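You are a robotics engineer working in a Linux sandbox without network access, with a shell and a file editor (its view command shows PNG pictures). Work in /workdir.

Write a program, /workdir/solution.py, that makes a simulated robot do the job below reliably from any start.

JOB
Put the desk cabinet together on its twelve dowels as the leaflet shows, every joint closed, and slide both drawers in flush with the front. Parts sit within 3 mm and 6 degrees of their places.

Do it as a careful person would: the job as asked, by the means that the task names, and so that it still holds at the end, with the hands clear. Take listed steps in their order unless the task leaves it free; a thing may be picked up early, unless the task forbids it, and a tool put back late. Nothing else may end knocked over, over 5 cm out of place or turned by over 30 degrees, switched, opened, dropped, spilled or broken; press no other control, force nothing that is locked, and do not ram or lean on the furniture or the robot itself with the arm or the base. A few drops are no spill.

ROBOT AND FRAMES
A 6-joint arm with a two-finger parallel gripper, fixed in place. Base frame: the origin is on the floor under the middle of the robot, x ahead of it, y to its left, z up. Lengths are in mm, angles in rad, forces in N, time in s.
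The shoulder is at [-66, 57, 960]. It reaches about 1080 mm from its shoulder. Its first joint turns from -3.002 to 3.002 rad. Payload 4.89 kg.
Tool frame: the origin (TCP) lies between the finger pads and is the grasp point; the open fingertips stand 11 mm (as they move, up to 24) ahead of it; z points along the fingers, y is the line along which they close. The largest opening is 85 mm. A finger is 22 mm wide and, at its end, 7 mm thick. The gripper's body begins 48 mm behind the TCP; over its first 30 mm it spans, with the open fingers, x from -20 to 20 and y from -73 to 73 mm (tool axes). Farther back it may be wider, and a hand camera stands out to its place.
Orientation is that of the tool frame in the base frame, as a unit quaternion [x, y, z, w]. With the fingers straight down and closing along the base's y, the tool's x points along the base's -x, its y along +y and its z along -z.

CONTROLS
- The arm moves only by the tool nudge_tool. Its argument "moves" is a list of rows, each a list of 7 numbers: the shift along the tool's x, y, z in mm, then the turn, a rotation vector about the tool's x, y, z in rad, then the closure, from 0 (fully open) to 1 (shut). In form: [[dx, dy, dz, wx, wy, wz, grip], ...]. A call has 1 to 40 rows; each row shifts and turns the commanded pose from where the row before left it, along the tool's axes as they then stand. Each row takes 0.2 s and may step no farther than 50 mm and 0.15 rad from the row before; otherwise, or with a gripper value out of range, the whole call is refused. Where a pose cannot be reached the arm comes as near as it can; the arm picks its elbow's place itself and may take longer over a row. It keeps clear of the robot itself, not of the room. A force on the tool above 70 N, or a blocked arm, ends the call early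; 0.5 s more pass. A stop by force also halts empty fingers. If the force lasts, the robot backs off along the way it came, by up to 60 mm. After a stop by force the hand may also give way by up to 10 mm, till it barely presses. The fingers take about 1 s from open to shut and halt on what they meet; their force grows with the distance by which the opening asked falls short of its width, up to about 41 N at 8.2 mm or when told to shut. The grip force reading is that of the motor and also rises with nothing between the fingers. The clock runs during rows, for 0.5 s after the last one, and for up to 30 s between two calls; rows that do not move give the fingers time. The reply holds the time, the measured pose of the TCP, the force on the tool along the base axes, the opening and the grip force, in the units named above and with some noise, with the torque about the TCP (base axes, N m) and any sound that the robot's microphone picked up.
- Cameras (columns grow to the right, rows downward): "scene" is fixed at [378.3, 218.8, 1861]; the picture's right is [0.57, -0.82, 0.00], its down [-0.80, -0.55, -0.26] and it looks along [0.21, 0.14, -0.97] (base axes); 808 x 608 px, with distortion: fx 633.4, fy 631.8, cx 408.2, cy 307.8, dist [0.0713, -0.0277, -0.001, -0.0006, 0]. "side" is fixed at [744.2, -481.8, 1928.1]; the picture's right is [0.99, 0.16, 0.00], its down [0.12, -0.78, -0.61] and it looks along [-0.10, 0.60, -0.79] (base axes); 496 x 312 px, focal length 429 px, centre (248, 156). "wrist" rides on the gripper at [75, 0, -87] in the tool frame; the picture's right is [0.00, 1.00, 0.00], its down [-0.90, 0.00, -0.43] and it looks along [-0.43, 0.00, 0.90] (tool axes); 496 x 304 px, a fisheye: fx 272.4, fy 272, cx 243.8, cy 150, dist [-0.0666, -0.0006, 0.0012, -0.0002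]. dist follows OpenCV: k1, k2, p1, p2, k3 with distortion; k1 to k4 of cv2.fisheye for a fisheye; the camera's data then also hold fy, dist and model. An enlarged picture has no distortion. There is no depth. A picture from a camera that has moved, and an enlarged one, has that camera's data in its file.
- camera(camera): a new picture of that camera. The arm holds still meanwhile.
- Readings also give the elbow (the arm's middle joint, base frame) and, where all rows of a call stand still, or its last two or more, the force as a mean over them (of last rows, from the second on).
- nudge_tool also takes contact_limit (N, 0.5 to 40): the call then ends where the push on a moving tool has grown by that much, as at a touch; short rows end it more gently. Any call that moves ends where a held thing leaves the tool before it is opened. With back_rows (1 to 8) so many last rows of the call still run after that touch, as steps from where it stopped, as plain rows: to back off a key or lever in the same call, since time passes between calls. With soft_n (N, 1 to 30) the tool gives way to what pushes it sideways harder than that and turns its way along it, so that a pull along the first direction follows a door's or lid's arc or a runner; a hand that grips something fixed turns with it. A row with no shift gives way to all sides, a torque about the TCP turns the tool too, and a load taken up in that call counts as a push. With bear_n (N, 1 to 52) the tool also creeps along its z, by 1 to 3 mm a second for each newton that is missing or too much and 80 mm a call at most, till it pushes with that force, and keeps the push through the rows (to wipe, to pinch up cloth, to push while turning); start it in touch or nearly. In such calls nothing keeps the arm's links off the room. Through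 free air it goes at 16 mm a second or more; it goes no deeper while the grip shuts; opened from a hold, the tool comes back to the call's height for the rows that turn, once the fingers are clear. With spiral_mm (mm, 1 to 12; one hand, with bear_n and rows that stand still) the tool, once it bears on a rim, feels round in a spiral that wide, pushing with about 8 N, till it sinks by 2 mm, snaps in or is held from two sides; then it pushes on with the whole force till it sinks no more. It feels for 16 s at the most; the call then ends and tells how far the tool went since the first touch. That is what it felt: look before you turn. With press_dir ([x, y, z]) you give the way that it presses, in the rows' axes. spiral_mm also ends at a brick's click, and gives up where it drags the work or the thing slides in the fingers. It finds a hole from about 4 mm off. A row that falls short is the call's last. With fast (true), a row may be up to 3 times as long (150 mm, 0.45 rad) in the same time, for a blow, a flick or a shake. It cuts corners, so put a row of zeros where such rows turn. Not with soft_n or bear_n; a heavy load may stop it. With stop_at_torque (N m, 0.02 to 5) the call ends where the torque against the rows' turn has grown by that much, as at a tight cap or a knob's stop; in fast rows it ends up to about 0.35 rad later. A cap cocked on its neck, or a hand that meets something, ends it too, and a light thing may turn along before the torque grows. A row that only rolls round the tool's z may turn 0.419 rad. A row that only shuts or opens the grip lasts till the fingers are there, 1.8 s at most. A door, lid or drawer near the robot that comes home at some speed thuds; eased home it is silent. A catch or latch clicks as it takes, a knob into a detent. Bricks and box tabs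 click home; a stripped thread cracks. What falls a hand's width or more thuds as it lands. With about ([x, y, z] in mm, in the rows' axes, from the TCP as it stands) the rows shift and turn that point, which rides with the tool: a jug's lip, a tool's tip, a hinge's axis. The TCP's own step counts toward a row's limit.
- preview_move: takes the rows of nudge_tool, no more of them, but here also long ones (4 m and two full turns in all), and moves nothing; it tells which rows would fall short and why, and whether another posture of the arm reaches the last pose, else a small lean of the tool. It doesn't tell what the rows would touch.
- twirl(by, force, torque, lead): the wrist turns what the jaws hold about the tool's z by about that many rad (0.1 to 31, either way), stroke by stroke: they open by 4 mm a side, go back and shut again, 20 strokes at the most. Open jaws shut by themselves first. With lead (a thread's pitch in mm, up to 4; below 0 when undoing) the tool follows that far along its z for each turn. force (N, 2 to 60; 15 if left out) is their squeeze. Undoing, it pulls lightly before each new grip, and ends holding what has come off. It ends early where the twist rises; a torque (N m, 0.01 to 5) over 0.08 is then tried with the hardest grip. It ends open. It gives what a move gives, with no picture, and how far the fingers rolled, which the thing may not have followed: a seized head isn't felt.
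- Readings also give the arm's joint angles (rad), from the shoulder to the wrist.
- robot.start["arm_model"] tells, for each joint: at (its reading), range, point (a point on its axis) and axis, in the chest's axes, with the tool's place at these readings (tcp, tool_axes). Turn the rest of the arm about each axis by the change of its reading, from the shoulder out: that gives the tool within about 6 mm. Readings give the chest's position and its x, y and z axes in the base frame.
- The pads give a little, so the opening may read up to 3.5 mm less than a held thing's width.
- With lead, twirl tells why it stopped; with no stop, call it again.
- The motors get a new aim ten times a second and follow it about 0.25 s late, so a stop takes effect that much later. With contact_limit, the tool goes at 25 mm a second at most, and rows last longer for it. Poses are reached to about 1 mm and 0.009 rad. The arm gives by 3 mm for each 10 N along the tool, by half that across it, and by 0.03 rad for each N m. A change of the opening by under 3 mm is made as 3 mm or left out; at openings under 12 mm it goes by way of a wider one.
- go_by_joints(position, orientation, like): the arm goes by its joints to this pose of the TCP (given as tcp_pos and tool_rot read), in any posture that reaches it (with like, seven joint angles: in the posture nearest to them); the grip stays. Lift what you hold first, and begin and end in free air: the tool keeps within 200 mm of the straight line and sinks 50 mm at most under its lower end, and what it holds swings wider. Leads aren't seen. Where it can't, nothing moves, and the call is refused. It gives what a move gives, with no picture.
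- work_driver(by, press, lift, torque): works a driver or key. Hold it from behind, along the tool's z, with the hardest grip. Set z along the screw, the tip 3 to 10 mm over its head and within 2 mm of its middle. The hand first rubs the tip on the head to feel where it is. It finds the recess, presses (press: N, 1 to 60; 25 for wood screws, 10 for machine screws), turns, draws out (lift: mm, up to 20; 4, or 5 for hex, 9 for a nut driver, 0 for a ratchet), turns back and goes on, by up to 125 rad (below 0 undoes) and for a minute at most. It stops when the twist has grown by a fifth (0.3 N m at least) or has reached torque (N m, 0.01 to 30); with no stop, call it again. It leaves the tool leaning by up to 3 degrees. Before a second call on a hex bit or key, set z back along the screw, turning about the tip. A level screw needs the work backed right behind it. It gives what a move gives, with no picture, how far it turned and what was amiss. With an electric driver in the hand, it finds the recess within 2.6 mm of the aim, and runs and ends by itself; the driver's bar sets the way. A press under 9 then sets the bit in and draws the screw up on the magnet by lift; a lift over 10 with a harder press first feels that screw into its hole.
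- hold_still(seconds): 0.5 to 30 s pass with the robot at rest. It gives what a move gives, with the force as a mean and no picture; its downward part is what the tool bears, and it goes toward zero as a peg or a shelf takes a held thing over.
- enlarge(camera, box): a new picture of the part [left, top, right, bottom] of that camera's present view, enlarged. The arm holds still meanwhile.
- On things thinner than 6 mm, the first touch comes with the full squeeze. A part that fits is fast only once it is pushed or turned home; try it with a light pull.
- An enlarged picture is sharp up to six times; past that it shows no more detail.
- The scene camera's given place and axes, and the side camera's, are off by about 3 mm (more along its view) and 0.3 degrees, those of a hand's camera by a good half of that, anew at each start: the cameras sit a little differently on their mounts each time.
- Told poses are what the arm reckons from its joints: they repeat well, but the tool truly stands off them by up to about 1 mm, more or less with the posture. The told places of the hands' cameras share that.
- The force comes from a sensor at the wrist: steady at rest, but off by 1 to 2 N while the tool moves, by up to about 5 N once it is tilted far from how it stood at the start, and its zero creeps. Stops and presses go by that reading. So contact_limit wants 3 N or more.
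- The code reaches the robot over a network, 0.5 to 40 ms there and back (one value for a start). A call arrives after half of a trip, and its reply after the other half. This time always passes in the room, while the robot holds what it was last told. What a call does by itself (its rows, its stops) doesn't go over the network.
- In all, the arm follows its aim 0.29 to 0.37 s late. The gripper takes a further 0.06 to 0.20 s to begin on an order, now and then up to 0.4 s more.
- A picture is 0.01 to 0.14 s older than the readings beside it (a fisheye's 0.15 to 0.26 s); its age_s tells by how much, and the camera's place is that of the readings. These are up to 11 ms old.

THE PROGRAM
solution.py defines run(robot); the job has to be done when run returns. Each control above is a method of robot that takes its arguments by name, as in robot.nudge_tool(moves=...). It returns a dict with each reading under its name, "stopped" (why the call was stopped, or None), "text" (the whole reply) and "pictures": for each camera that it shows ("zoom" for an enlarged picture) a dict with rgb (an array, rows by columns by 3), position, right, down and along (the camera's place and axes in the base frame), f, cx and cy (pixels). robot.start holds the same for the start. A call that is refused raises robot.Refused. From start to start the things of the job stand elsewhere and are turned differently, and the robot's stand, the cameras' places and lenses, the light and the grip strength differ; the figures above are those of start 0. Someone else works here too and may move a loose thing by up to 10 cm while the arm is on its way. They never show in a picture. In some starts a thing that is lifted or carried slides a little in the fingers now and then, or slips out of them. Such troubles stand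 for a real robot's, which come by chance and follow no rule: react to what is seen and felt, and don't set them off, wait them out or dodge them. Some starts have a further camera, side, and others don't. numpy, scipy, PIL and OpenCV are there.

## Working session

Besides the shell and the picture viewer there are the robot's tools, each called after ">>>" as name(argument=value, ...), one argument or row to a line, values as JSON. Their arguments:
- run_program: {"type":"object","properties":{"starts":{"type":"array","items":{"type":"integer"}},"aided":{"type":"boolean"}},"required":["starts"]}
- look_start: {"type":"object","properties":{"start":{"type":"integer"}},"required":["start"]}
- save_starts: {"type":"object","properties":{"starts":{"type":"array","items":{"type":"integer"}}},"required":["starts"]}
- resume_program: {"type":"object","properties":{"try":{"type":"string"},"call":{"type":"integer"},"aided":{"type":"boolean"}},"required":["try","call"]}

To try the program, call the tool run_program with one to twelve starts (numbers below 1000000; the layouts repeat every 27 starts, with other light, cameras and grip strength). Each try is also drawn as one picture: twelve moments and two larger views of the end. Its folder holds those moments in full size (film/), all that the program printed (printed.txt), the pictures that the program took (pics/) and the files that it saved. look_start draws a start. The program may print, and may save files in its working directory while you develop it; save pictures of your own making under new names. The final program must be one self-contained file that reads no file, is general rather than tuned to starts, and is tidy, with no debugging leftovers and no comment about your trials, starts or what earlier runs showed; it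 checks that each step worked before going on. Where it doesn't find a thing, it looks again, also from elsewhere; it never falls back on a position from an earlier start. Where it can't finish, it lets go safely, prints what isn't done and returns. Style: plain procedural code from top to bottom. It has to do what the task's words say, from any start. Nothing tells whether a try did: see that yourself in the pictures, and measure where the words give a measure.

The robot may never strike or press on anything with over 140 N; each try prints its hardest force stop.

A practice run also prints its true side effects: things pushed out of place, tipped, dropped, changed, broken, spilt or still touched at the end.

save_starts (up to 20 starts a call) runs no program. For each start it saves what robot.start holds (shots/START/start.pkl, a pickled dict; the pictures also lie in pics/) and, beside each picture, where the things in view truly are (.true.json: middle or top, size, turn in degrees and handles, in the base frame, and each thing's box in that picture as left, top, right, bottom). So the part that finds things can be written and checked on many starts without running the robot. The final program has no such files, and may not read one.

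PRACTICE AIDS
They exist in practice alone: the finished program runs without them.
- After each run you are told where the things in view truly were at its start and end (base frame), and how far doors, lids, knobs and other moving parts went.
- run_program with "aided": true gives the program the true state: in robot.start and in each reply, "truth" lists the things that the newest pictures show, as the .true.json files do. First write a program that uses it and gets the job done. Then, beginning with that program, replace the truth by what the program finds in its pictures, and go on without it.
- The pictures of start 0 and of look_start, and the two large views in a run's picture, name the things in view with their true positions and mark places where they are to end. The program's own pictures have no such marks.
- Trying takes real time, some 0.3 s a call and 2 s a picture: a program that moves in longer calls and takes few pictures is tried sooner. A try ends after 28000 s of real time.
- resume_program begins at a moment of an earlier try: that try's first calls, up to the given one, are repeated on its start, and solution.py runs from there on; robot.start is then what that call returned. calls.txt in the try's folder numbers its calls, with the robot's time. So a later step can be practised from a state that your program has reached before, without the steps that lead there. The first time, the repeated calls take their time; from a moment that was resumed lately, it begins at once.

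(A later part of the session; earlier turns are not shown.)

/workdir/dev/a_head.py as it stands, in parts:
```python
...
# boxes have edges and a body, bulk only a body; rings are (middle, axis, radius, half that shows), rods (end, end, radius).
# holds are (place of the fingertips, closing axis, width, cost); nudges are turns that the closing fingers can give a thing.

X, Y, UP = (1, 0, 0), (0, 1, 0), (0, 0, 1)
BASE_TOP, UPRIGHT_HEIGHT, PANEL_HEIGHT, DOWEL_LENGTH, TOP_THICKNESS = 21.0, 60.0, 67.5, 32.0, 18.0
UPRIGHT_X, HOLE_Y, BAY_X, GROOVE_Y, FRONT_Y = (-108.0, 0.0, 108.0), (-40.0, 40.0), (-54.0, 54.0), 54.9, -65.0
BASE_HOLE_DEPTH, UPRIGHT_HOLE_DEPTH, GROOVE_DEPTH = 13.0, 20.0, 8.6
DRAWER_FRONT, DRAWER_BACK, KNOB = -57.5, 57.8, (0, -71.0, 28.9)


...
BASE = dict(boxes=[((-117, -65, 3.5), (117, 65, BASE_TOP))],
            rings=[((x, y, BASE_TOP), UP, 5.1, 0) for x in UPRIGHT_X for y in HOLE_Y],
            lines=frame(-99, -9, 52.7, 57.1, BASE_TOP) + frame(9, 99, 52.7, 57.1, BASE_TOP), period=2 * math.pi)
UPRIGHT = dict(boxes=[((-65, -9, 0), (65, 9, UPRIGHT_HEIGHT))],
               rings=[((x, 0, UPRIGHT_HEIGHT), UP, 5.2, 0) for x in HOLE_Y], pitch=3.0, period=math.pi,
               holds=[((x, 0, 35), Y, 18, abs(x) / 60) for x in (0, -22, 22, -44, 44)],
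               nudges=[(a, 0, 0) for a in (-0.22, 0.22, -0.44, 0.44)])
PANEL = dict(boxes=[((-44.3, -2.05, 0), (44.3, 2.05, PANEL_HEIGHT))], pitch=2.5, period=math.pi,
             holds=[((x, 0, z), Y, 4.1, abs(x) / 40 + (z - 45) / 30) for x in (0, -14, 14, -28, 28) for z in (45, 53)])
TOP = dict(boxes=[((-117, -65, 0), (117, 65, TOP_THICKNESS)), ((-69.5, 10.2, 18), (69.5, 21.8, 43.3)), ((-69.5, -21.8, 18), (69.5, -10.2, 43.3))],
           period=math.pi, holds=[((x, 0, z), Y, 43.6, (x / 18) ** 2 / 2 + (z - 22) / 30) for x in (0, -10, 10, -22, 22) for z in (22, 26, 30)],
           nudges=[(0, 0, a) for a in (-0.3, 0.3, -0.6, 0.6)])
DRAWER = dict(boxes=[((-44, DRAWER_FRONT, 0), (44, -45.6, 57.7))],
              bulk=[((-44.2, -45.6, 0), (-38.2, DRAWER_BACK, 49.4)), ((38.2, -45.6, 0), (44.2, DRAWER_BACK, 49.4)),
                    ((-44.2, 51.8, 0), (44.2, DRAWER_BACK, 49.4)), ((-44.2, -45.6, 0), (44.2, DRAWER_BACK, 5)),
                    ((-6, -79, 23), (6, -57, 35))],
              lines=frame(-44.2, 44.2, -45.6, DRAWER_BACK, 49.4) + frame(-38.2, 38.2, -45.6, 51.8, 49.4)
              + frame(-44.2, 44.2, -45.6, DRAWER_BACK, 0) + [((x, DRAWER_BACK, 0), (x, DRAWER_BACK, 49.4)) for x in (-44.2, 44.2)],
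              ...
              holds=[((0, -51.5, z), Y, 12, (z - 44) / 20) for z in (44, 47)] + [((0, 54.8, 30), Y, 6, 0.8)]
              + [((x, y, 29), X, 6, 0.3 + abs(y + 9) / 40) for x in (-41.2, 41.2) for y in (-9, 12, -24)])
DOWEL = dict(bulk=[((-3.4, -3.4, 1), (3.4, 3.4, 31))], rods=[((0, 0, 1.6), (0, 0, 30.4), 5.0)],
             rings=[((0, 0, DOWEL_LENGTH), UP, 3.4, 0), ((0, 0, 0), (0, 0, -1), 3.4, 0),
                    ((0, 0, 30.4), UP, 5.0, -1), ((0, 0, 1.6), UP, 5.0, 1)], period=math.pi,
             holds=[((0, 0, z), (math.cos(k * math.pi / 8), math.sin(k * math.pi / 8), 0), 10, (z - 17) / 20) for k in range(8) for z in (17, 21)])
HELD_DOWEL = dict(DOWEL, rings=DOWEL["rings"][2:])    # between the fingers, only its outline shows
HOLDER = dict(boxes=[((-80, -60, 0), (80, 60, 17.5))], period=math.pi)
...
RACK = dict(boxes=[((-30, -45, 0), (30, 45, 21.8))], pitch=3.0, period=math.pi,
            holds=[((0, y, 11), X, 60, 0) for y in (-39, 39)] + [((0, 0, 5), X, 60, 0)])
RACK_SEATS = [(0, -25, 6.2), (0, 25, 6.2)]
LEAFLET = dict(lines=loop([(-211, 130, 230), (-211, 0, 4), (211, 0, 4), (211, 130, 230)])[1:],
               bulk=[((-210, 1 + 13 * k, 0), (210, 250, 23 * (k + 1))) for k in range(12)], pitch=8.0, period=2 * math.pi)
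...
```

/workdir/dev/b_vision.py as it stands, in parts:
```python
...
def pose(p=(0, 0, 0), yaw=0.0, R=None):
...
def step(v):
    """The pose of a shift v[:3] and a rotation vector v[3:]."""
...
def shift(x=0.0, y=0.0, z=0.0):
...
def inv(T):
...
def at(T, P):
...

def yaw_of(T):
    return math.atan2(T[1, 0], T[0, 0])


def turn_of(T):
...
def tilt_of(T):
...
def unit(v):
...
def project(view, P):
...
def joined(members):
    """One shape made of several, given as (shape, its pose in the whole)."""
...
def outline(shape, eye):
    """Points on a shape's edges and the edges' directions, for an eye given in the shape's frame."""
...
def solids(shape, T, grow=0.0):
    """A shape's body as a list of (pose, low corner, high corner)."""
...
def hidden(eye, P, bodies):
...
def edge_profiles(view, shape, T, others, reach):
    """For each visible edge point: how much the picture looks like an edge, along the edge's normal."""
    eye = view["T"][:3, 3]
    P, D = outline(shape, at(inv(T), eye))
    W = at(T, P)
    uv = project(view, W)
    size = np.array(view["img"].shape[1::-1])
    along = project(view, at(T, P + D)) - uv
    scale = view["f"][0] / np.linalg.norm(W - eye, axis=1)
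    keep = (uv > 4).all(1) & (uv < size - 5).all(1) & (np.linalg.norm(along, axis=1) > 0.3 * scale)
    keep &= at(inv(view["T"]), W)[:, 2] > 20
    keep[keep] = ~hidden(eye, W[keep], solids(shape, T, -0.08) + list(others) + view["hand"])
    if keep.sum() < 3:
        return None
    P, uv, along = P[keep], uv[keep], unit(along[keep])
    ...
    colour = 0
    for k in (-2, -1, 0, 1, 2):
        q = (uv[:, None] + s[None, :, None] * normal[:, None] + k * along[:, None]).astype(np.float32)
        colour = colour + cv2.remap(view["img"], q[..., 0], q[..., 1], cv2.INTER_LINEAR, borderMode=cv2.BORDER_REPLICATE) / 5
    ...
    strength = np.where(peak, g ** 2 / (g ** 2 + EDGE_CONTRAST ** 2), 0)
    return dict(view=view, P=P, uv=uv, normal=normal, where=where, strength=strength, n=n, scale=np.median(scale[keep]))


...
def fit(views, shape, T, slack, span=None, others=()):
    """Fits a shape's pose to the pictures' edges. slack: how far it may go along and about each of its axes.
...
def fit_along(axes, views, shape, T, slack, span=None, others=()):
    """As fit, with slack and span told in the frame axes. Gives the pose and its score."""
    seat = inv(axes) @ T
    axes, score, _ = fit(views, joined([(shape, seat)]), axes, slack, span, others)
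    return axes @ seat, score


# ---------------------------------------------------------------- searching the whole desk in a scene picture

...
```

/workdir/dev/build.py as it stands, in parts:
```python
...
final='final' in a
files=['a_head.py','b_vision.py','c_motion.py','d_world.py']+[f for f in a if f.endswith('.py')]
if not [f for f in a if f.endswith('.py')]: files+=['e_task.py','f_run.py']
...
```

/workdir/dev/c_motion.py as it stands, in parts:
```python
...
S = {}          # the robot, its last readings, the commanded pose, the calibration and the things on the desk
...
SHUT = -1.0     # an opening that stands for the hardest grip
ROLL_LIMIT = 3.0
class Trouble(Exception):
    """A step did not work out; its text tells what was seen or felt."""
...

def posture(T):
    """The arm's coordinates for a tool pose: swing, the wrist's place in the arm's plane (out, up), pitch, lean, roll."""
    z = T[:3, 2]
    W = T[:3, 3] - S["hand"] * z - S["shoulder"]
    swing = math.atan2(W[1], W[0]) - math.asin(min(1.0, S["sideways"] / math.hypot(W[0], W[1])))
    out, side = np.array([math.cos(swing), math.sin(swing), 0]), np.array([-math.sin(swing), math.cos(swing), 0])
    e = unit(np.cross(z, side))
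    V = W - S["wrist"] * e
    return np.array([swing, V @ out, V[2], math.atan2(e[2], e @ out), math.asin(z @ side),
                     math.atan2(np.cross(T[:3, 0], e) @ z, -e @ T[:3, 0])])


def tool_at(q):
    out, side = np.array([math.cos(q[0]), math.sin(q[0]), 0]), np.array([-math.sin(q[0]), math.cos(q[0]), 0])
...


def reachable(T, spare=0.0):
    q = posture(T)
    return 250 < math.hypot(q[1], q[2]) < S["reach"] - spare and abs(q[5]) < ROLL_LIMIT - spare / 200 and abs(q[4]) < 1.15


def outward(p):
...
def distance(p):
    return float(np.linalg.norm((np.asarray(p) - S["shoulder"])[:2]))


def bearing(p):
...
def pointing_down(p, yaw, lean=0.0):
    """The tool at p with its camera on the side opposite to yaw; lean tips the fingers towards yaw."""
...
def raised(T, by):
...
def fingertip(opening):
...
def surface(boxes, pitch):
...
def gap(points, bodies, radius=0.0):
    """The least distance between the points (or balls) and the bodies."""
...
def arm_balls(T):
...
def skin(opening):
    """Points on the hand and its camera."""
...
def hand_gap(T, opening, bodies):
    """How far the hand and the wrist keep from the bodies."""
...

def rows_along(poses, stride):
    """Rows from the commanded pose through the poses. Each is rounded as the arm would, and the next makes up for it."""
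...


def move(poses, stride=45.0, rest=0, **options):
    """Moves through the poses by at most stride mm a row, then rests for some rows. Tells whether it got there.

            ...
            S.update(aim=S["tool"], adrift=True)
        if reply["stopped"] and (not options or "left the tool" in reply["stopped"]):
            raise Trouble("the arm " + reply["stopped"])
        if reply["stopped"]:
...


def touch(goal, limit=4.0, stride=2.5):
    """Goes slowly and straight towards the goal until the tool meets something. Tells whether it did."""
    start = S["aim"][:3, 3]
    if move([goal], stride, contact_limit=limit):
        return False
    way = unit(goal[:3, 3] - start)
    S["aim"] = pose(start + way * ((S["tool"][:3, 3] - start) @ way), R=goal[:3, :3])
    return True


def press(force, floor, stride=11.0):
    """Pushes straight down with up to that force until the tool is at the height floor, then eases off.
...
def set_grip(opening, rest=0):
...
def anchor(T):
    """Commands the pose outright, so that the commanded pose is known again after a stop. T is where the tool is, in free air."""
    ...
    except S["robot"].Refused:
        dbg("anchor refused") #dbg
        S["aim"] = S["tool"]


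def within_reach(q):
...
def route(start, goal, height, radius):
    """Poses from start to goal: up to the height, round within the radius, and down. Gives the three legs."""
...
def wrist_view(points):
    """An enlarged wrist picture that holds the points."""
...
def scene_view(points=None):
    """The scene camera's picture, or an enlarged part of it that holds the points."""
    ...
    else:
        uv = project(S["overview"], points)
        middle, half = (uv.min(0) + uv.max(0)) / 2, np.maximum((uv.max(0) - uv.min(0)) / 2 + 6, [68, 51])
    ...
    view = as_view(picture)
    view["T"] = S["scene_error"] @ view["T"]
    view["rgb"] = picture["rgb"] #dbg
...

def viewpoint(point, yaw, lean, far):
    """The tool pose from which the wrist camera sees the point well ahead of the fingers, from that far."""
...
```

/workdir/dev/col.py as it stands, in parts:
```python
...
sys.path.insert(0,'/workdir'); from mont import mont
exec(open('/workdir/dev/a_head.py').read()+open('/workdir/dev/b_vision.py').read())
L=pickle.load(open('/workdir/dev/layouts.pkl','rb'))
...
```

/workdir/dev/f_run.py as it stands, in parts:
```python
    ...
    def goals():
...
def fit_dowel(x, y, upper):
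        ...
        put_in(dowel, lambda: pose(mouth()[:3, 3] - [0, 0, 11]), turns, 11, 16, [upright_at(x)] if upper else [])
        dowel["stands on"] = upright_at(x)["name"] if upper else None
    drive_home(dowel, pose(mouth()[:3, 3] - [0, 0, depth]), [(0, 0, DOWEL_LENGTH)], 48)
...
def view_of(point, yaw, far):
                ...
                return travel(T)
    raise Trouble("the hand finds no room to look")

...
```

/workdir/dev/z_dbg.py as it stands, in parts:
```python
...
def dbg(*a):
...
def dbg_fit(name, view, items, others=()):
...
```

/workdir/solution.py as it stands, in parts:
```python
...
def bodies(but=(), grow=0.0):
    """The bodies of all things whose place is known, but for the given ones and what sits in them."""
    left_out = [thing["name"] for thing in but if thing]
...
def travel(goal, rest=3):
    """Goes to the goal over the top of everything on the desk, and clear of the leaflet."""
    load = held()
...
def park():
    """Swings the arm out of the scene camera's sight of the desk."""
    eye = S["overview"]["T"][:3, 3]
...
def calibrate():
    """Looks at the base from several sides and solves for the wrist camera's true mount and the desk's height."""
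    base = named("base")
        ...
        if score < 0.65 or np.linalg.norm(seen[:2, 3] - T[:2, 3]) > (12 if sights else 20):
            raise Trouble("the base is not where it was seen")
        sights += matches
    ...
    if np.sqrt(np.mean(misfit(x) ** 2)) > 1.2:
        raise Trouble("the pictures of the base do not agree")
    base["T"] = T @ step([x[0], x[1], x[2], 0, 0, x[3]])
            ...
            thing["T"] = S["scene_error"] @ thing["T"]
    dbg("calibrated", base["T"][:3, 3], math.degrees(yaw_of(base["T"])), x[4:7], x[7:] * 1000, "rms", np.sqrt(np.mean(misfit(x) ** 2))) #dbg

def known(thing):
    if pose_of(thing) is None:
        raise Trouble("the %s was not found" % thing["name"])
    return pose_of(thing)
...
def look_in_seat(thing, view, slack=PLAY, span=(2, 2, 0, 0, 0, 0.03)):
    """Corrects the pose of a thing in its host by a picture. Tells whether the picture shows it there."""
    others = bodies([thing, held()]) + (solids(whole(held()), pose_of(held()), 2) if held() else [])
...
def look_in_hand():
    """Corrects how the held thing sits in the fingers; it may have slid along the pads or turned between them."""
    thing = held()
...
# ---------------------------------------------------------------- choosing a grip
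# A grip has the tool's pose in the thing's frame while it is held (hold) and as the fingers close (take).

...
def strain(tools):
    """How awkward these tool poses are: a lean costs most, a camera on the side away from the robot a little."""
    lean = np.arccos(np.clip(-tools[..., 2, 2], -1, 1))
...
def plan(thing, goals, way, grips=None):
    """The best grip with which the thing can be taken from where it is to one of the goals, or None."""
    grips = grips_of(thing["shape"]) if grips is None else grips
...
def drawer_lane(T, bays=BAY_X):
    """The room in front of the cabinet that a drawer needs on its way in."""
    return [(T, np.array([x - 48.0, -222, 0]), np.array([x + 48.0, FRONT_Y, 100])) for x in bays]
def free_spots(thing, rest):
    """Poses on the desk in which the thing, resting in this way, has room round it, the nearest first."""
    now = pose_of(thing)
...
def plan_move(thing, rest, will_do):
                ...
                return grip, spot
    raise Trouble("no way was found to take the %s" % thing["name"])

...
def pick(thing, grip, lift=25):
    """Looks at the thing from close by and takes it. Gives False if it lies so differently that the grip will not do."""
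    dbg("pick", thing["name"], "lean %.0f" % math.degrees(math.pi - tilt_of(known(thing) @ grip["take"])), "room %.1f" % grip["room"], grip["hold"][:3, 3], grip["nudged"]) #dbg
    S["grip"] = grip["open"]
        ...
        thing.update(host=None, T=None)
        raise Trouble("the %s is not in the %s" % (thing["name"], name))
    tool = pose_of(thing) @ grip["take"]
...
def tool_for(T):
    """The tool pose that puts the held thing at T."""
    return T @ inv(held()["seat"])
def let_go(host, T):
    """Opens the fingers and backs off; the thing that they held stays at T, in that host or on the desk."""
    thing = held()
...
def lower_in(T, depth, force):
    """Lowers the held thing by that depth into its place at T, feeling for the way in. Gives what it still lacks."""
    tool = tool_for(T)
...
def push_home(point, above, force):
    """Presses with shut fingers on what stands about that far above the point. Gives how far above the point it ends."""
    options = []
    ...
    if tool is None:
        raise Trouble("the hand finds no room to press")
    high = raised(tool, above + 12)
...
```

```bash
cd /workdir/dev && python3 - <<'EOF'
s=open('a_head.py').read()
def rep(a,b):
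    global s
    assert s.count(a)==1,(s.count(a),a)
    s=s.replace(a,b)
rep('''# holds are (place of the fingertips, closing axis, width, cost); nudges are turns that the closing fingers can give a thing.
''','''# holds are (place of the fingertips, closing axis, width, cost); pinches are the same for a thing that lies on its -y side,
# told by the pads' lowest corner. nudges are turns that the closing fingers can give a thing, flips those that leave it the same.
# rests are the ways in which a part can come to rest (shift, turn), from the proper one to the least handy.
''')
rep('''DRAWER_FRONT, DRAWER_BACK, KNOB = -57.5, 57.8, (0, -71.0, 28.9)
''','''DRAWER_FRONT, DRAWER_BACK, KNOB_END = -57.5, 57.8, -79.5
QUARTER, STANDING = math.pi / 2, (0, 0, 0, 0, 0, 0)
''')
rep('''               rings=[((x, 0, UPRIGHT_HEIGHT), UP, 5.2, 0) for x in HOLE_Y], pitch=3.0, period=math.pi,
               holds=[((x, 0, 35), Y, 18, abs(x) / 60) for x in (0, -22, 22, -44, 44)],
               nudges=[(a, 0, 0) for a in (-0.22, 0.22, -0.44, 0.44)])
PANEL = dict(boxes=[((-44.3, -2.05, 0), (44.3, 2.05, PANEL_HEIGHT))], pitch=2.5, period=math.pi,
             holds=[((x, 0, z), Y, 4.1, abs(x) / 40 + (z - 45) / 30) for x in (0, -14, 14, -28, 28) for z in (45, 53)])
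''','''               rings=[((x, 0, z), (0, 0, up), 5.2, 0) for x in HOLE_Y for z, up in ((0, -1), (UPRIGHT_HEIGHT, 1))], pitch=3.0, period=math.pi,
               holds=[((x, 0, 35), Y, 18, abs(x) / 60) for x in (0, -22, 22, -44, 44)],
               pinches=[((x, -8.5, 30), UP, UPRIGHT_HEIGHT, 1 + abs(x + 5) / 50) for x in (10, -5, -20, -35)],
               nudges=[(a, 0, 0) for a in (-0.22, 0.22, -0.44, 0.44)], flips=[X, Y],
               rests=[STANDING, (-30, 0, 65, 0, QUARTER, 0), (0, 30, 9, QUARTER, 0, 0)])
PANEL = dict(boxes=[((-44.3, -2.05, 0), (44.3, 2.05, PANEL_HEIGHT))], pitch=2.5, period=math.pi,
             holds=[((x, 0, z), Y, 4.1, abs(x) / 40 + (z - 45) / 30) for x in (0, -14, 14, -28, 28) for z in (45, 53)],
             pinches=[((x, -2.05, 33.75), UP, PANEL_HEIGHT, 1 + abs(x + 5) / 40) for x in (8, -5, -18, -30)], flips=[X, Y],
             rests=[STANDING, (-33.75, 0, 44.3, 0, QUARTER, 0), (0, 33.75, 2.05, QUARTER, 0, 0)])
PANEL_CORNERS = dict(lines=[((x, -1.4, z), (x, 1.4, z)) for x in (-44.3, 44.3) for z in (0, PANEL_HEIGHT)], pitch=0.35)
HELD_PANEL = dict(members=[(dict(PANEL, pitch=12.0), np.eye(4)), (PANEL_CORNERS, np.eye(4))])    # seen edge-on, its corners tell most
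''')
rep('''           nudges=[(0, 0, a) for a in (-0.3, 0.3, -0.6, 0.6)])
''','''           nudges=[(0, 0, a) for a in (-0.3, 0.3, -0.6, 0.6)], rests=[STANDING])
''')
rep('''              + [((x, y, 29), X, 6, 0.3 + abs(y + 9) / 40) for x in (-41.2, 41.2) for y in (-9, 12, -24)])
''','''              + [((x, y, 29), X, 6, 0.3 + abs(y + 9) / 40) for x in (-41.2, 41.2) for y in (-9, 12, -24)],
              rests=[STANDING, (-25, 0, 44.2, 0, QUARTER, 0), (25, 0, 44.2, 0, -QUARTER, 0), (0, -25, DRAWER_BACK, -QUARTER, 0, 0)])
KNOB = dict(DRAWER, holds=[((0, y, 20), X, 18, 0) for y in (-76, -80)])
''')
rep('''for k in range(8) for z in (17, 21)])
''','''for k in range(8) for z in (17, 21)],
             pinches=[((0, -5, z), X, 10, 1 + (z - 22) / 20) for z in (22, 24.5, 27, 29)], flips=[Y],
             rests=[STANDING, (0, 16, 5, QUARTER, 0, 0)])
''')
rep('''[((0, 0, 5), X, 60, 0)])
''','''[((0, 0, 5), X, 60, 0)], rests=[STANDING])
''')
open('a_head.py','w').write(s)

s=open('b_vision.py').read()
rep('''def yaw_of(T):''','''def about(point, turn):
    return pose(point) @ step([0, 0, 0, *turn]) @ inv(pose(point))


def dot(a, b):
    return (a * b).sum(-1)


def yaw_of(T):''')
rep('''    keep = (uv > 4).all(1) & (uv < size - 5).all(1) & (np.linalg.norm(along, axis=1) > 0.3 * scale)
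    keep &= at(inv(view["T"]), W)[:, 2] > 20
    keep[keep] = ~hidden(eye, W[keep], solids(shape, T, -0.08) + list(others) + view["hand"])
''','''    facing = (np.linalg.norm(along, axis=1) > 0.3 * scale) & ~hidden(eye, W, solids(shape, T, -0.08))
    keep = facing & (uv > 4).all(1) & (uv < size - 5).all(1) & (at(inv(view["T"]), W)[:, 2] > 20)
    keep[keep] = ~hidden(eye, W[keep], list(others) + view["hand"])
''')
rep('''    for k in (-2, -1, 0, 1, 2):
''','''    for k in (-2, -1, 1, 2, 0):
''')
rep('''    return dict(view=view, P=P, uv=uv, normal=normal, where=where, strength=strength, n=n, scale=np.median(scale[keep]))
''','''    if "fresh" in view:
        strength *= cv2.remap(view["fresh"], q[..., 0], q[..., 1], cv2.INTER_LINEAR)
    return dict(view=view, P=P, uv=uv, normal=normal, where=where, strength=strength, n=n, scale=np.median(scale[keep]),
                shown=keep.sum() / facing.sum())
''')
rep('''    """As fit, with slack and span told in the frame axes. Gives the pose and its score."""
    seat = inv(axes) @ T
    axes, score, _ = fit(views, joined([(shape, seat)]), axes, slack, span, others)
    return axes @ seat, score
''','''    """As fit, with slack and span told in the frame axes."""
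    seat = inv(axes) @ T
    axes, score, matches = fit(views, joined([(shape, seat)]), axes, slack, span, others)
    return axes @ seat, score, matches


def evidence(result):
    """How strongly a fit speaks for the thing being there: the edges that were seen, less those that were missed."""
    return sum((m["vote"] - 0.35).sum() for m in result[2])


def trust(result):
    """A fit's score, cut down if most of the thing is out of sight."""
    return result[1] * min(1.0, max([m["shown"] for m in result[2]] + [0]) / 0.6)
''')
s=s[:s.index('# ---------------------------------------------------------------- searching the whole desk')]+'''# ---------------------------------------------------------------- searching a picture of the desk
# A chart is a grid of places on the desk, into which a picture is redrawn as if seen from above.

def chart_of(view, height, low, high, cell, eye=(0.3, 0.2, 3000.0)):
    x, y = np.meshgrid(np.arange(low[0], high[0], cell), np.arange(low[1], high[1], cell))
    return dict(view=view, x=x, y=y, height=height, cell=cell, eye=np.array(eye), layers={})


def from_above(chart, z):
    """The picture redrawn for things at this height over the desk, and where it has something to tell."""
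    view = chart["view"]
    uv = project(view, np.stack([chart["x"], chart["y"], np.full_like(chart["x"], chart["height"] + z)], -1)).astype(np.float32)
    inside = (uv > 5).all(2) & (uv < np.array(view["img"].shape[1::-1]) - 6).all(2)
    if "fresh" in view:
        inside &= cv2.erode(cv2.remap(view["fresh"], uv[..., 0], uv[..., 1], cv2.INTER_LINEAR), np.ones((2, 2), np.uint8)) > 0.9
    return cv2.remap(view["img"], uv[..., 0], uv[..., 1], cv2.INTER_LINEAR, borderMode=cv2.BORDER_REPLICATE), inside


def desk_map(view, height):
    """A chart of all within the arm's reach, with the places that lie on the desk's green top."""
    chart = chart_of(view, height, (100, -600), (1400, 1100), 2.5)
    flat, inside = from_above(chart, 0)
    flat = cv2.GaussianBlur(flat, (0, 0), 1.5)
    green = flat[..., 1] - (flat[..., 0] + flat[..., 2]) / 2
    limit = 0.35 * np.percentile(green[inside], 88) + 0.65 * np.percentile(green[inside], 20)
    top = ndimage.binary_opening((green > limit) & inside, iterations=3)
    labels = ndimage.label(top)[0]
    top = labels == np.argmax(np.bincount(labels.ravel())[1:]) + 1
    hull = cv2.convexHull(np.argwhere(top)[:, ::-1].astype(np.int32))
    chart["desk"] = cv2.fillConvexPoly(np.zeros(top.shape, np.uint8), hull, 1) > 0
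    return chart


def edge_layer(chart, z, direction):
    """How much each place of the chart looks like an edge at height z that runs in this direction (in 15 degree steps)."""
    if z not in chart["layers"]:
        flat, inside = from_above(chart, z)
        flat = cv2.GaussianBlur(flat, (0, 0), 0.6)
        grey = flat.mean(2, keepdims=True)
        flat = np.concatenate([grey, 2 * (flat - grey)], 2)
        gx, gy = cv2.Scharr(flat, cv2.CV_32F, 1, 0) / 32, cv2.Scharr(flat, cv2.CV_32F, 0, 1) / 32
        xx, yy, xy = dot(gx, gx), dot(gy, gy), dot(gx, gy)
        chart["layers"][z] = dict(c=(yy - xx) / (xx + yy + 1e-9), s=-2 * xy / (xx + yy + 1e-9), g=inside * (xx + yy) / (xx + yy + 0.07 ** 2))
    layer = chart["layers"][z]
    if direction not in layer:
        a = direction * math.pi / 6
        along = np.maximum(layer["c"] * math.cos(a) + layer["s"] * math.sin(a), 0) ** 3 * layer["g"]
        layer[direction] = ((cv2.dilate(along, np.ones((3, 3), np.uint8)) + along) * 127).astype(np.uint8)
    return layer[direction]


def corners(bodies):
    return np.concatenate([at(T, [(x, y, z) for x in (lo[0], hi[0]) for y in (lo[1], hi[1]) for z in (lo[2], hi[2])]) for T, lo, hi in bodies])


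def cells_of(chart, P):
    return np.round((P[..., :2] - [chart["x"][0, 0], chart["y"][0, 0]]) / chart["cell"]).astype(np.int32)


def read_off(chart, values, P):
    cells = np.clip(cells_of(chart, P), 0, np.array(values.shape[::-1]) - 1)
    return values[cells[..., 1], cells[..., 0]]


def covered(chart, bodies):
    mask = np.zeros(chart["x"].shape, np.uint8)
    for body in bodies:
        cv2.fillConvexPoly(mask, cv2.convexHull(cells_of(chart, corners([body]))), 1)
    return mask > 0


def overlap(sizes, by):
    """The parts of two equal grids that cover each other when the second is read that many cells further on."""
    return tuple(slice(max(0, -k), n - max(0, k)) for n, k in zip(sizes, by)), tuple(slice(max(0, k), n + min(0, k)) for n, k in zip(sizes, by))


def candidates(chart, shape, free, count):
    """The poses on the free places of the chart in which the shape's edges match it best, each after its merit."""
    cell, body = chart["cell"], solids(shape, np.eye(4), -0.02)
    best, best_yaw = np.full(free.shape, -1e3, np.float32), np.zeros(free.shape, np.float32)
    for yaw in np.arange(0, shape["period"], np.clip(2.8 * cell / np.abs(corners(body)[:, :2]).max(), 0.04, 0.15)):
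        eye = at(pose(yaw=-yaw), chart["eye"])
        P, D = outline(shape, eye)
        D = D[:, :2] - D[:, 2:] * eye[:2] / eye[2]
        seen = np.flatnonzero((np.linalg.norm(D, axis=1) > 0.3) & ~hidden(eye, P, body))
        some = seen[np.linspace(0, len(seen) - 1, min(110, len(seen))).astype(int)]
        cells = np.round(at(pose(yaw=yaw), P[some])[:, 1::-1] / cell).astype(int)
        directions = np.round((np.arctan2(D[some, 1], D[some, 0]) + yaw) * 12 / math.pi).astype(int) % 12
        total = np.zeros(free.shape, np.uint16)
        for by, level, direction in zip(cells, np.round(P[some, 2] / (2.8 * cell)), directions):
            here, there = overlap(free.shape, by)
            total[here] += edge_layer(chart, level * 2.8 * cell, direction)[there]
        merit = (total * np.float32(1 / 254 / len(some)) - 0.2) * len(seen)
        best_yaw[merit > best] = yaw
        best = np.maximum(best, merit)
    best[~free] = -1e3
    found = []
    for _ in range(count):
        j, i = np.unravel_index(np.argmax(best), best.shape)
        found.append((float(best[j, i]), pose((chart["x"][j, i], chart["y"][j, i], chart["height"]), best_yaw[j, i])))
        best[max(0, j - 8):j + 9, max(0, i - 8):i + 9] = -1e3
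    return found
'''
open('b_vision.py','w').write(s)

s=open('c_motion.py').read()
a=s.index('def posture(T):'); b=s.index('def tool_at(q):')
s=s[:a]+'''def posture(T):
    """The arm's coordinates for tool poses: swing, the wrist's place in the arm's plane (out, up), pitch, lean, roll."""
    x, z = T[..., :3, 0], T[..., :3, 2]
    W = T[..., :3, 3] - S["hand"] * z - S["shoulder"]
    swing = np.arctan2(W[..., 1], W[..., 0]) - np.arcsin(np.minimum(1.0, S["sideways"] / np.hypot(W[..., 0], W[..., 1])))
    out, side = (np.stack([np.cos(a), np.sin(a), 0 * a], -1) for a in (swing, swing + QUARTER))
    e = unit(np.cross(z, side))
    V = W - S["wrist"] * e
    return np.stack([swing, dot(V, out), V[..., 2], np.arctan2(e[..., 2], dot(e, out)), np.arcsin(np.clip(dot(z, side), -1, 1)),
                     np.arctan2(dot(np.cross(x, e), z), -dot(e, x))], -1)


'''+s[b:]
rep('''    q = posture(T)
    return 250 < math.hypot(q[1], q[2]) < S["reach"] - spare and abs(q[5]) < ROLL_LIMIT - spare / 200 and abs(q[4]) < 1.15
''','''    _, out, up, pitch, lean, roll = np.moveaxis(posture(T), -1, 0)
    far = np.hypot(out, up)
    return (far > 250) & (far < S["reach"] - spare) & (pitch > -0.85) & (abs(lean) < 1.15) & (abs(roll) < ROLL_LIMIT - spare / 200)
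''')
rep('''    return float(np.linalg.norm((np.asarray(p) - S["shoulder"])[:2]))
''','''    return np.linalg.norm((np.asarray(p) - S["shoulder"])[..., :2], axis=-1)
''')
rep('''def rows_along(''','''def check_hold():
    stop = S["reply"]["stopped"] or ""
    if held() and S["grip"] == SHUT and ("left the tool" in stop or S["opening"] < held()["grip"]["width"] / 2):
        S.update(aim=S["tool"], adrift=True)
        raise Trouble("the %s slipped in the fingers" % held()["name"])


def rows_along(''')
rep('''        if reply["stopped"] and (not options or "left the tool" in reply["stopped"]):
''','''        check_hold()
        if reply["stopped"] and not options:
''')
rep('''    start = S["aim"][:3, 3]
    if move([goal], stride, contact_limit=limit):
        return False
    way = unit(goal[:3, 3] - start)
    S["aim"] = pose(start + way * ((S["tool"][:3, 3] - start) @ way), R=goal[:3, :3])
    return True
''','''    start = S["aim"]
    if move([goal], stride, contact_limit=limit):
        return False
    if np.linalg.norm(turn_of(inv(start) @ goal)) < 0.03:
        way = unit((goal - start)[:3, 3])
        S["aim"] = pose(start[:3, 3] + way * ((S["tool"] - start)[:3, 3] @ way), R=goal[:3, :3])
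    return True
''')
rep('''        dbg("anchor refused") #dbg
        S["aim"] = S["tool"]
''','''        dbg("anchor refused") #dbg
        S["aim"] = S["tool"]
    check_hold()
''')
open('c_motion.py','w').write(s)
EOF
cat > d_world.py <<'EOF'


# ---------------------------------------------------------------- the things on the desk
# A thing is a dict with its name, shape and pose T. One that sits in another (its host) or in the hand has its pose there as seat.
# A thing that is lost has no pose, only the last one that was known.

ROUGH = [5, 5, 2, 0.002, 0.002, 0.1]       # slacks for a fit: on the desk at an unknown height,
FLAT = [5, 5, 0.4, 0.002, 0.002, 0.1]      # on the measured desk,
PLAY = [1, 1, 0.3, 0.004, 0.004, 0.02]     # in a seat,
FREE = [5, 5, 5, 0.1, 0.1, 0.1]            # and lying anyhow


def add_thing(name, shape, host=None, seat=None):
    S["things"].append(dict(name=name, shape=shape, T=None, last=None, host=host, seat=seat))


def named(name):
    return next(thing for thing in S["things"] if thing["name"] == name)


def guests(host):
    return [thing for thing in S["things"] if thing["host"] == host["name"]]


def held():
    return next((thing for thing in S["things"] if thing["host"] == "hand"), None)


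def lost():
    return [thing for thing in S["things"] if not thing["host"] and thing["T"] is None]


def pose_of(thing):
    if thing["host"] == "hand":
        return S["tool"] @ thing["seat"]
    if not thing["host"]:
        return thing["T"]
    T = pose_of(named(thing["host"]))
    return None if T is None else T @ thing["seat"]


def known(thing):
    if pose_of(thing) is None:
        raise Trouble("the %s was not found" % thing["name"])
    return pose_of(thing)


def lose(thing, why):
    """Forgets where the thing is, so that the next survey searches for it. Gives the trouble to raise."""
    thing.update(last=pose_of(thing), host=None, T=None)
    return Trouble("the %s %s" % (thing["name"], why))


def whole(host, but=()):
    """The shape of a thing together with what sits in it."""
    inside = [guest for guest in guests(host) if not any(guest is other for other in but)]
    seats = [guest["seat"][:3, 3] for guest in inside]
    even = all(any(np.linalg.norm(p * [-1, -1, 1] - q) < 3 for q in seats) for p in seats)
    return dict(joined([(host["shape"], np.eye(4))] + [(guest["shape"], guest["seat"]) for guest in inside]),
                period=host["shape"]["period"] if even else 2 * math.pi)


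def bodies(but=(), grow=0.0):
    """The bodies of all things whose place is known, but for the given ones and what sits in them."""
    left_out = [thing["name"] for thing in but if thing]
    return [body for thing in S["things"] if thing["name"] not in left_out and thing["host"] not in left_out and pose_of(thing) is not None
            for body in solids(thing["shape"], pose_of(thing), grow)]


def in_the_way(thing):
    """The bodies that may hide the thing."""
    return bodies([thing, held()]) + (solids(whole(held()), pose_of(held()), 2) if held() else [])


def desk_body():
    return [(shift(z=S["desk"]), np.array([330.0, -800, -50]), np.array([1500.0, 1300, 0]))]


def extent(thing, margin=0.0):
    return corners(solids(whole(thing), pose_of(thing), margin))


def middle_of(shape, T):
    box = corners(solids(shape, np.eye(4)))
    return at(T, (box.min(0) + box.max(0)) / 2)


def points_on(shape, T, pitch):
    return np.concatenate([at(place, surface([(lo, hi)], pitch)) for place, lo, hi in solids(shape, T)])


def rests_of(shape):
    return [step(rest) for rest in shape.get("rests", [STANDING])]


def rest_of(thing):
    """The number of the rest that comes nearest to how the thing lies."""
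    return int(np.argmin([tilt_of(known(thing) @ inv(rest)) for rest in rests_of(thing["shape"])]))


# ---------------------------------------------------------------- getting about

def travel(goal, rest=3):
    """Goes to the goal over the top of everything on the desk, and clear of the leaflet."""
    load = held()
    points = np.concatenate([skin(85)[::7]] + ([points_on(whole(load), load["seat"], 25)] if load else []))
    tops = [corners([body])[:, 2].max() for body in bodies([load, named("leaflet")])]
    tops += [S["desk"] + 75] + [S["desk"] + 135 for _ in lost()]
    between = [tool_at(q) for q in np.linspace(posture(S["aim"]), posture(goal), 7)]
    height = max(tops) + 18 + max([T[2, 3] - at(T, points)[:, 2].min() for T in between] + [fingertip(0)])
    others = bodies([load])
    for extra, radius in ((0, 850), (15, 790), (40, 720), (130, 720)):
        up, across, down = route(S["aim"], goal, height + extra, radius)
        if all(gap(at(T, points), others) > 12 and gap(arm_balls(T), others, 62.0) > 0 for T in across[::2]):
            break
    if S["adrift"]:
        move([S["aim"]] + up + across, rest=1)
        anchor(S["aim"])
        up = across = []
    move(up + across + down, rest=rest)
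    if np.linalg.norm((S["tool"] - goal)[:3, 3]) > 8:
        raise Trouble("the arm did not get to where it was sent")


def park():
    """Swings the arm out of the scene camera's sight of the desk."""
    eye = S["overview"]["T"][:3, 3]
    spots = np.array([[x, y, S["desk"]] for x in range(350, 1200, 60) for y in range(-250, 950, 60) if x + 0.9 * y > 680], float)
    rays = unit(spots - eye)
    now = posture(S["aim"])
    options = []
    for swing in (-1.3, -1.0, 1.3, 1.6):
        T = tool_at(np.array([swing, 400, 290, 0, 0, now[5] if held() else 0]))
        clearance = np.linalg.norm(np.cross((arm_balls(T) - eye)[:, None], rays[None]), axis=2).min()
        options.append((min(clearance, 130) - 10 * abs(swing - now[0]), T))
    travel(max(options, key=lambda option: option[0])[1])


def view_of(point, yaw, far):
    """Goes to where the wrist camera sees the point from that far, looking towards yaw or nearly so."""
    others = bodies([held()]) + desk_body()
    load = points_on(whole(held()), held()["seat"], 15) if held() else np.zeros((1, 3))
    for more, turn, lean in itertools.product((0, 60, 130), (0, 0.35, -0.35, 0.8, -0.8), (0.25, 0)):
        T = viewpoint(point, yaw + turn, lean, far + more)
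        if reachable(T) and min(hand_gap(T, S["opening"], others), gap(at(T, load), others)) > 15:
            return travel(T)
    raise Trouble("the hand finds no room to look")


# ---------------------------------------------------------------- finding things

LEANS = [(0, 0, 0)] + [(a * x, a * y, 0) for a in (0.25, 0.5, 0.75) for x, y in ((1, 0), (-1, 0), (0, 1), (0, -1))]
PATCH = 190.0    # half the side of a patch of the desk that is searched in one picture


def search_desk(thing, chart):
    """The pose of a thing that stands anywhere on the desk between the other things, or None."""
    shape, others = whole(thing), bodies([thing])
    found = candidates(chart, shape, chart["desk"] & ~covered(chart, bodies([thing], 6)), 3)
    best = max((fit([chart["view"]], shape, T, ROUGH, (6, 6, 0, 0, 0, 0.08), others) for _, T in found), key=trust)
    T = best[0]
    if shape["period"] > math.pi:
        view = scene_view(corners(solids(shape, T, 15)))
        T = max((fit([view], shape, T @ pose(yaw=yaw), ROUGH, (6, 6, 0, 0, 0, 0.05), others) for yaw in (0, math.pi)), key=trust)[0]
    dbg("  found", thing["name"], T[:3, 3], round(math.degrees(yaw_of(T))), round(best[1], 2), round(trust(best), 2)) #dbg
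    return pose(np.r_[T[:2, 3], S["desk"]], yaw_of(T)) if trust(best) > 0.55 else None


def pass_over_known(view):
    """Marks the edges in a picture that the hand and the known things account for, so that a search passes them over."""
    fresh = np.ones(view["img"].shape[:2], np.float32)
    blanks = view["hand"] + (solids(whole(held()), pose_of(held()), 2) if held() else [])
    for thing in S["things"]:
        if thing["host"] or thing["T"] is None:
            continue
        if thing["shape"] is LEAFLET:
            blanks = blanks + solids(LEAFLET, thing["T"], 4)
        for m in fit_along(pose(thing["T"][:3, 3]), [view], whole(thing), thing["T"], ROUGH, None, bodies([thing]))[2]:
            halves = m["normal"][:, ::-1] * [1, -1] * 2.2 * m["scale"]
            ends = np.round(np.stack([m["uv"] - halves, m["uv"] + halves], 1)).astype(np.int32)
            cv2.polylines(fresh, list(ends), False, 0, int(2 + 1.2 * m["scale"]))
    for box in (corners([body]) for body in blanks):
        if at(inv(view["T"]), box)[:, 2].min() > 5:
            cv2.fillConvexPoly(fresh, cv2.convexHull(np.round(project(view, box)).astype(np.int32)), 0)
    return dict(view, fresh=fresh)


def sight_axes(view, point):
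    """A frame at the point whose z runs to the camera."""
    z = unit(view["T"][:3, 3] - point)
    x = unit(np.cross(Y, z))
    return pose(point, R=np.stack([x, np.cross(z, x), z], 1))


def on_top(shape, T, view, others):
    """The pose moved along the line of sight until it is neither in the other things nor mostly behind them."""
    eye, points = view["T"][:3, 3], points_on(shape, T, 8)
    way = unit(eye - middle_of(shape, T))
    for far in range(0, 130, 4):
        if gap(points + far * way, others) > -4 and hidden(eye, points + far * way, others).mean() < 0.6:
            return pose(far * way) @ T
    return T


def guesses(thing, view, spot):
    """The poses in which a lost thing may lie round the spot, going by one picture, the likeliest first."""
    shape, others = whole(thing), bodies([thing])
    chart = chart_of(view, S["desk"], spot - PATCH, spot + PATCH, 1.5, view["T"][:3, 3] - spot)
    free = read_off(S["chart"], S["chart"]["desk"], np.stack([chart["x"], chart["y"]], -1))
    rough = []
    for rest, lean in itertools.product(rests_of(thing["shape"]), LEANS if "rests" in thing["shape"] else LEANS[:1]):
        lie = step([0, 0, 0, *lean]) @ rest
        lie = raised(lie, corners(solids(shape, rest))[:, 2].min() - corners(solids(shape, lie))[:, 2].min())
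        found = candidates(chart, dict(joined([(shape, lie)]), period=shape["period"]), free, 1 if any(lean) else 3)
        rough += [(merit * (1 if any(lean) else 1.2), T @ lie) for merit, T in found if merit > 0]
    rough = [T for _, T in sorted(rough, key=lambda pair: -pair[0])[:12]]
    rough += [T @ pose(yaw=math.pi) for T in rough[:2] if shape["period"] > math.pi]
    fits = []
    for T in rough:
        for start in (T, on_top(shape, T, view, others)):
            fits.append(fit_along(sight_axes(view, middle_of(shape, start)), [view], shape, start, FREE, (3, 3, 0, 0, 0, 0.05), others))
    fits = sorted((result for result in fits if trust(result) > 0.4), key=evidence, reverse=True)
    for r in fits[:6]: dbg("    guess", thing["name"], middle_of(shape, r[0]), r[0][2, :3] * 100, round(r[1], 2), round(trust(r), 2), round(evidence(r))) #dbg
    dbg_fit("guess " + thing["name"], view, [(shape, r[0]) for r in fits[:1]], others) #dbg
    return [result[0] for result in fits]


def settled(shape, T):
    """The pose put exactly on the desk, if it is nearly one of the shape's rests there."""
    if shape is DOWEL:
        x = unit(np.cross(UP, T[:3, 2]) + [1e-6, 0, 0])
        T = pose(T[:3, 3], R=np.stack([x, np.cross(T[:3, 2], x), T[:3, 2]], 1))
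    for rest in rests_of(shape):
        middle = middle_of(shape, T)
        level = pose(np.r_[middle[:2], S["desk"]], yaw_of(T @ inv(rest)))
        level = level @ pose(-middle_of(shape, rest) * [1, 1, 0]) @ rest
        box = corners(solids(shape, np.eye(4)))
        if np.abs(at(level, box) - at(T, box)).max() < 2.2:
            return level
    return T


def inspect(thing, poses, first_view):
    """Looks from two sides at the place of these guesses. Gives the thing's pose if it is there, else None."""
    shape, others = whole(thing), in_the_way(thing)
    spot = middle_of(shape, poses[0])
    views = []
    for turn in (0.9, -0.9):
        thing["T"] = poses[0]
        try:
            view_of(spot, bearing(spot) + turn, 250)
        finally:
            thing["T"] = None
        views.append(pass_over_known(wrist_view(corners(solids(shape, poses[0], 28)))))
    fits = []
    for T in poses[:8]:
        for span in ((4, 4, 22, 0, 0, 0), (1.5, 1.5, 3, 0.12, 0.12, 0.04), None):
            result = fit_along(sight_axes(first_view, middle_of(shape, T)), views, shape, T, FREE, span, others)
            T = result[0]
        fits.append(result)
    best = max(fits, key=evidence)
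    dbg("    inspected", thing["name"], middle_of(shape, best[0]), best[0][2, :3] * 100, round(best[1], 2), round(trust(best), 2), [round(evidence(r)) for r in fits]) #dbg
    for view in views: dbg_fit("inspect " + thing["name"], view, [(shape, best[0])], others) #dbg
    return settled(thing["shape"], best[0]) if trust(best) > 0.55 else None


def hunt(thing):
    """Searches for a lost thing patch by patch, first where it was last, with the scene camera and with the wrist camera."""
    spots = np.array([(x, y, S["desk"]) for x in range(350, 1200, 240) for y in range(-450, 1000, 240)], float)
    spots = spots[read_off(S["chart"], ndimage.binary_dilation(S["chart"]["desk"], iterations=20), spots)]
    last = spots.mean(0) if thing["last"] is None else np.r_[thing["last"][:2, 3], S["desk"]]
    spots = sorted(spots, key=lambda spot: np.linalg.norm(spot - last))
    for spots, close in (([last], False), ([last], True), (spots, False), (spots, True)):
        for spot in spots:
            patch = spot + np.array([(x, y, 0) for x in (-150, 150) for y in (-150, 150)])
            if close:
                view_of(spot, bearing(spot), 360)
            else:
                park()
            view = pass_over_known(wrist_view(patch) if close else scene_view(patch))
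            poses = guesses(thing, view, spot)
            for _ in range(2):
                near = [np.linalg.norm(middle_of(whole(thing), T) - middle_of(whole(thing), poses[0])) < 45 for T in poses]
                T = inspect(thing, list(itertools.compress(poses, near)), view) if poses else None
                if T is not None:
                    return T
                poses = [T for T, tried in zip(poses, near) if not tried]
    return None


def still_there(thing, view):
    result = fit_along(pose(thing["T"][:3, 3]), [view], whole(thing), thing["T"], ROUGH, (4, 4, 0, 0, 0, 0.03), bodies([thing]))
    dbg("  check", thing["name"], result[0][:3, 3] - thing["T"][:3, 3], round(result[1], 2)) #dbg
    return result[1] > 0.6 or not result[2]


def survey():
    """Checks in a scene picture where the things on the desk are, and searches for those that are not there."""
    park()
    S["overview"] = view = scene_view()
    S["chart"] = desk_map(view, S["desk"])
    for thing in S["things"]:
        if not thing["host"] and thing["T"] is not None:
            if not still_there(thing, view) and not still_there(thing, scene_view(extent(thing, 25))):
                lose(thing, "has moved")
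    for thing in lost():
        if thing["last"] is None:
            thing["T"] = search_desk(thing, S["chart"])
    for thing in lost():
        thing["T"] = hunt(thing)


def calibrate():
    """Looks at the base from several sides and solves for the wrist camera's true mount and the desk's height."""
    base = named("base")
    rough = T = known(base)
    sights = []
    for yaw, lean, far in [(0, 0.5, 270), (1.3, 0.3, 300), (2.4, 0, 270), (0.6, 0, 300), (-1.3, 0.3, 300), (-2.6, 0, 270)]:
        travel(viewpoint(at(T, (0, 0, BASE_TOP)), bearing(T[:3, 3]) + yaw, lean, far))
        view = wrist_view(corners(solids(BASE, T, 14)))
        seen, score, matches = fit([view], BASE, T, [5, 5, 5, 0.02, 0.02, 0.1], (14, 14, 6, 0, 0, 0.03), bodies([base]))
        dbg("cal", seen[:3, 3], turn_of(seen) * 1000, round(score, 2)) #dbg
        if score < 0.65 or np.linalg.norm(seen[:2, 3] - T[:2, 3]) > (12 if sights else 20):
            base.update(T=None, last=None)
            raise Trouble("the base is not where it was seen")
        sights += matches
        T = pose(seen[:3, 3], yaw_of(seen))

    def misfit(x):
        place = T @ step([x[0], x[1], x[2], 0, 0, x[3]])
        errors = [x[4:] / np.repeat([0.7, 0.0012], 3)]
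        for m in sights:
            view = dict(m["view"], T=m["view"]["T"] @ step(x[4:]))
            errors.append(np.sqrt(m["vote"]) * dot(project(view, at(place, m["P"])) - m["uv"], m["normal"]))
        return np.concatenate(errors)

    x = optimize.least_squares(misfit, np.zeros(10), x_scale="jac").x
    if np.sqrt(np.mean(misfit(x) ** 2)) > 1.2:
        base.update(T=None, last=None)
        raise Trouble("the pictures of the base do not agree")
    base["T"] = T @ step([x[0], x[1], x[2], 0, 0, x[3]])
    S.update(mount=step(x[4:]), desk=base["T"][2, 3], scene_error=pose(base["T"][:3, 3] - rough[:3, 3]))
    for thing in S["things"]:
        if thing["T"] is not None and thing is not base:
            thing["T"] = S["scene_error"] @ thing["T"]
    dbg("calibrated", base["T"][:3, 3], math.degrees(yaw_of(base["T"])), x[4:7], x[7:] * 1000, "rms", np.sqrt(np.mean(misfit(x) ** 2))) #dbg


def look(thing):
    """Corrects, by a wrist picture from here, the pose of a thing on the desk. Gives the picture."""
    view = wrist_view(extent(thing, 14))
    shifty = [guest for guest in guests(thing) if thing["shape"] is BASE and (guest["shape"] is PANEL or guest["shape"] is DRAWER)]
    shape = whole(thing, shifty)
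    others = in_the_way(thing) + [body for guest in shifty for body in solids(guest["shape"], pose_of(guest), 1)]
    score = -1.0
    for span, gain in ((None, 0), ((4, 4, 0, 0, 0, 0.03), 0.03), ((24, 24, 0, 0, 0, 0.2), 0.08)):
        if score + 2.5 * gain < 1:
            tried = fit_along(pose(np.r_[thing["T"][:2, 3], S["desk"]]), [view], shape, thing["T"], FLAT, span, others)
            dbg("  look", thing["name"], tried[0][:3, 3] - thing["T"][:3, 3], round(1000 * yaw_of(tried[0] @ inv(thing["T"]))), round(tried[1], 2)) #dbg
            if tried[1] > score + gain:
                T, score, _ = tried
    dbg_fit(thing["name"], view, [(shape, T)], others) #dbg
    if score < 0.58:
        raise lose(thing, "is not where it was seen")
    thing["T"] = pose(np.r_[T[:2, 3], thing["T"][2, 3]], yaw_of(T @ inv(thing["T"]))) @ pose(R=thing["T"][:3, :3])
    return view


def look_in_seat(thing, view, slack=PLAY, span=(2, 2, 0, 0, 0, 0.03)):
    """Corrects the pose of a thing in its host by a picture. Tells whether the picture shows it there."""
    T, score, _ = fit([view], thing["shape"], pose_of(thing), slack, span, in_the_way(thing))
    dbg("  seat", thing["name"], (inv(pose_of(thing)) @ T)[:3, 3], 1000 * turn_of(inv(pose_of(thing)) @ T), round(score, 2)) #dbg
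    if score > 0.5:
        change = inv(named(thing["host"])["T"]) @ T @ inv(thing["seat"])
        for part in [thing] + [other for other in guests(named(thing["host"])) if other.get("stands on") == thing["name"]]:
            part["seat"] = change @ part["seat"]
    return score > 0.5


def look_in_hand():
    """Corrects how the held thing sits in the fingers; it may have slid along the pads or turned between them."""
    thing = held()
    view = wrist_view(extent(thing, 10))
    T, closing = view["tool"] @ thing["seat"], view["tool"][:3, 1]
    level = unit(np.cross(UP, closing))
    pads = pose(at(view["tool"], (0, 0, 12)), R=np.stack([level, closing, np.cross(level, closing)], 1))
    edge_on = thing["shape"] is PANEL and thing["grip"]["width"] < 10
    shape, across = (HELD_DOWEL, 0) if thing["shape"] is DOWEL else (HELD_PANEL, 0) if edge_on else (whole(thing), 1)
    sag = 0.02 if thing["shape"] is DRAWER else 0.004
    score = -1.0
    for slide, swing, gain in ((0, 0, 0), (9, 0.25, 0.06), (26, 0.6, 0.15)):
        if score + 2.5 * gain < 1:
            slack = [0.1 + 2 * across, 0.3, 2, sag, 0.05, 0.004] if slide else [0.1 + 0.3 * across, 0.3, 0.4, sag, 0.01, 0.004]
            tried = fit_along(pads, [view], shape, T, slack, (0.6 * slide * across, 0, slide, 0, swing, 0) if slide else None, bodies([thing]))
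            dbg("  in hand", thing["name"], (inv(pads) @ tried[0] @ inv(T) @ pads)[:3, 3], 1000 * turn_of(inv(pads) @ tried[0] @ inv(T) @ pads), round(tried[1], 2)) #dbg
            if tried[1] > score + 1.6 * gain:
                seen, score, _ = tried
    dbg_fit("held " + thing["name"], view, [(shape, seen)], bodies([thing])) #dbg
    if score > 0.45:
        thing["seat"] = inv(view["tool"]) @ seen
EOF
cat > e_task.py <<'EOF'


# ---------------------------------------------------------------- choosing a grip
# A grip has the tool's pose in the thing's frame as the fingers close (take) and from then on (hold).

STANDOFF = 55.0
LEAST_ROOM = 2.5
LIFT = shift(z=25)


def tools_round(point, axis, width, pinch):
    """The tool poses that close along the axis with the fingertips, or for a pinch the pads' lowest corner, at the point."""
    down = np.array([0, -1.0, 0] if pinch else [0, 0, -1.0])
    for y in (np.array(axis, float), -np.array(axis, float)):
        for angle in (np.arange(-6, 7) if pinch else np.arange(36)) * math.pi / 18:
            z = math.cos(angle) * down + math.sin(angle) * np.cross(y, down)
            x = np.cross(y, z)
            yield pose(point - z * fingertip(width) - 11 * pinch * np.sign(round(x @ down, 6)) * x, R=np.stack([x, y, z], 1))


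def grips_of(shape, nudged=False):
    key = (id(shape), nudged)
    if key not in S["grips"]:
        S["grips"][key] = found = []
        flips = [about(middle_of(shape, np.eye(4)), math.pi * np.array(axis)) for axis in shape.get("flips", [])]
        for pinch in (False, True)[:2 - nudged]:
            for point, axis, width, cost in shape.get("pinches" if pinch else "holds", []):
                if nudged:
                    changes = [(about(point, turn), 4 * np.linalg.norm(turn)) for turn in shape.get("nudges", [])]
                else:
                    changes = [(np.eye(4), 0)] + [(flip, 0.3) for flip in flips]
                found += [dict(hold=hold, take=change @ hold, width=width, open=82 if nudged else min(width + 17, 84),
                               nudged=nudged, pinch=pinch, cost=cost + extra)
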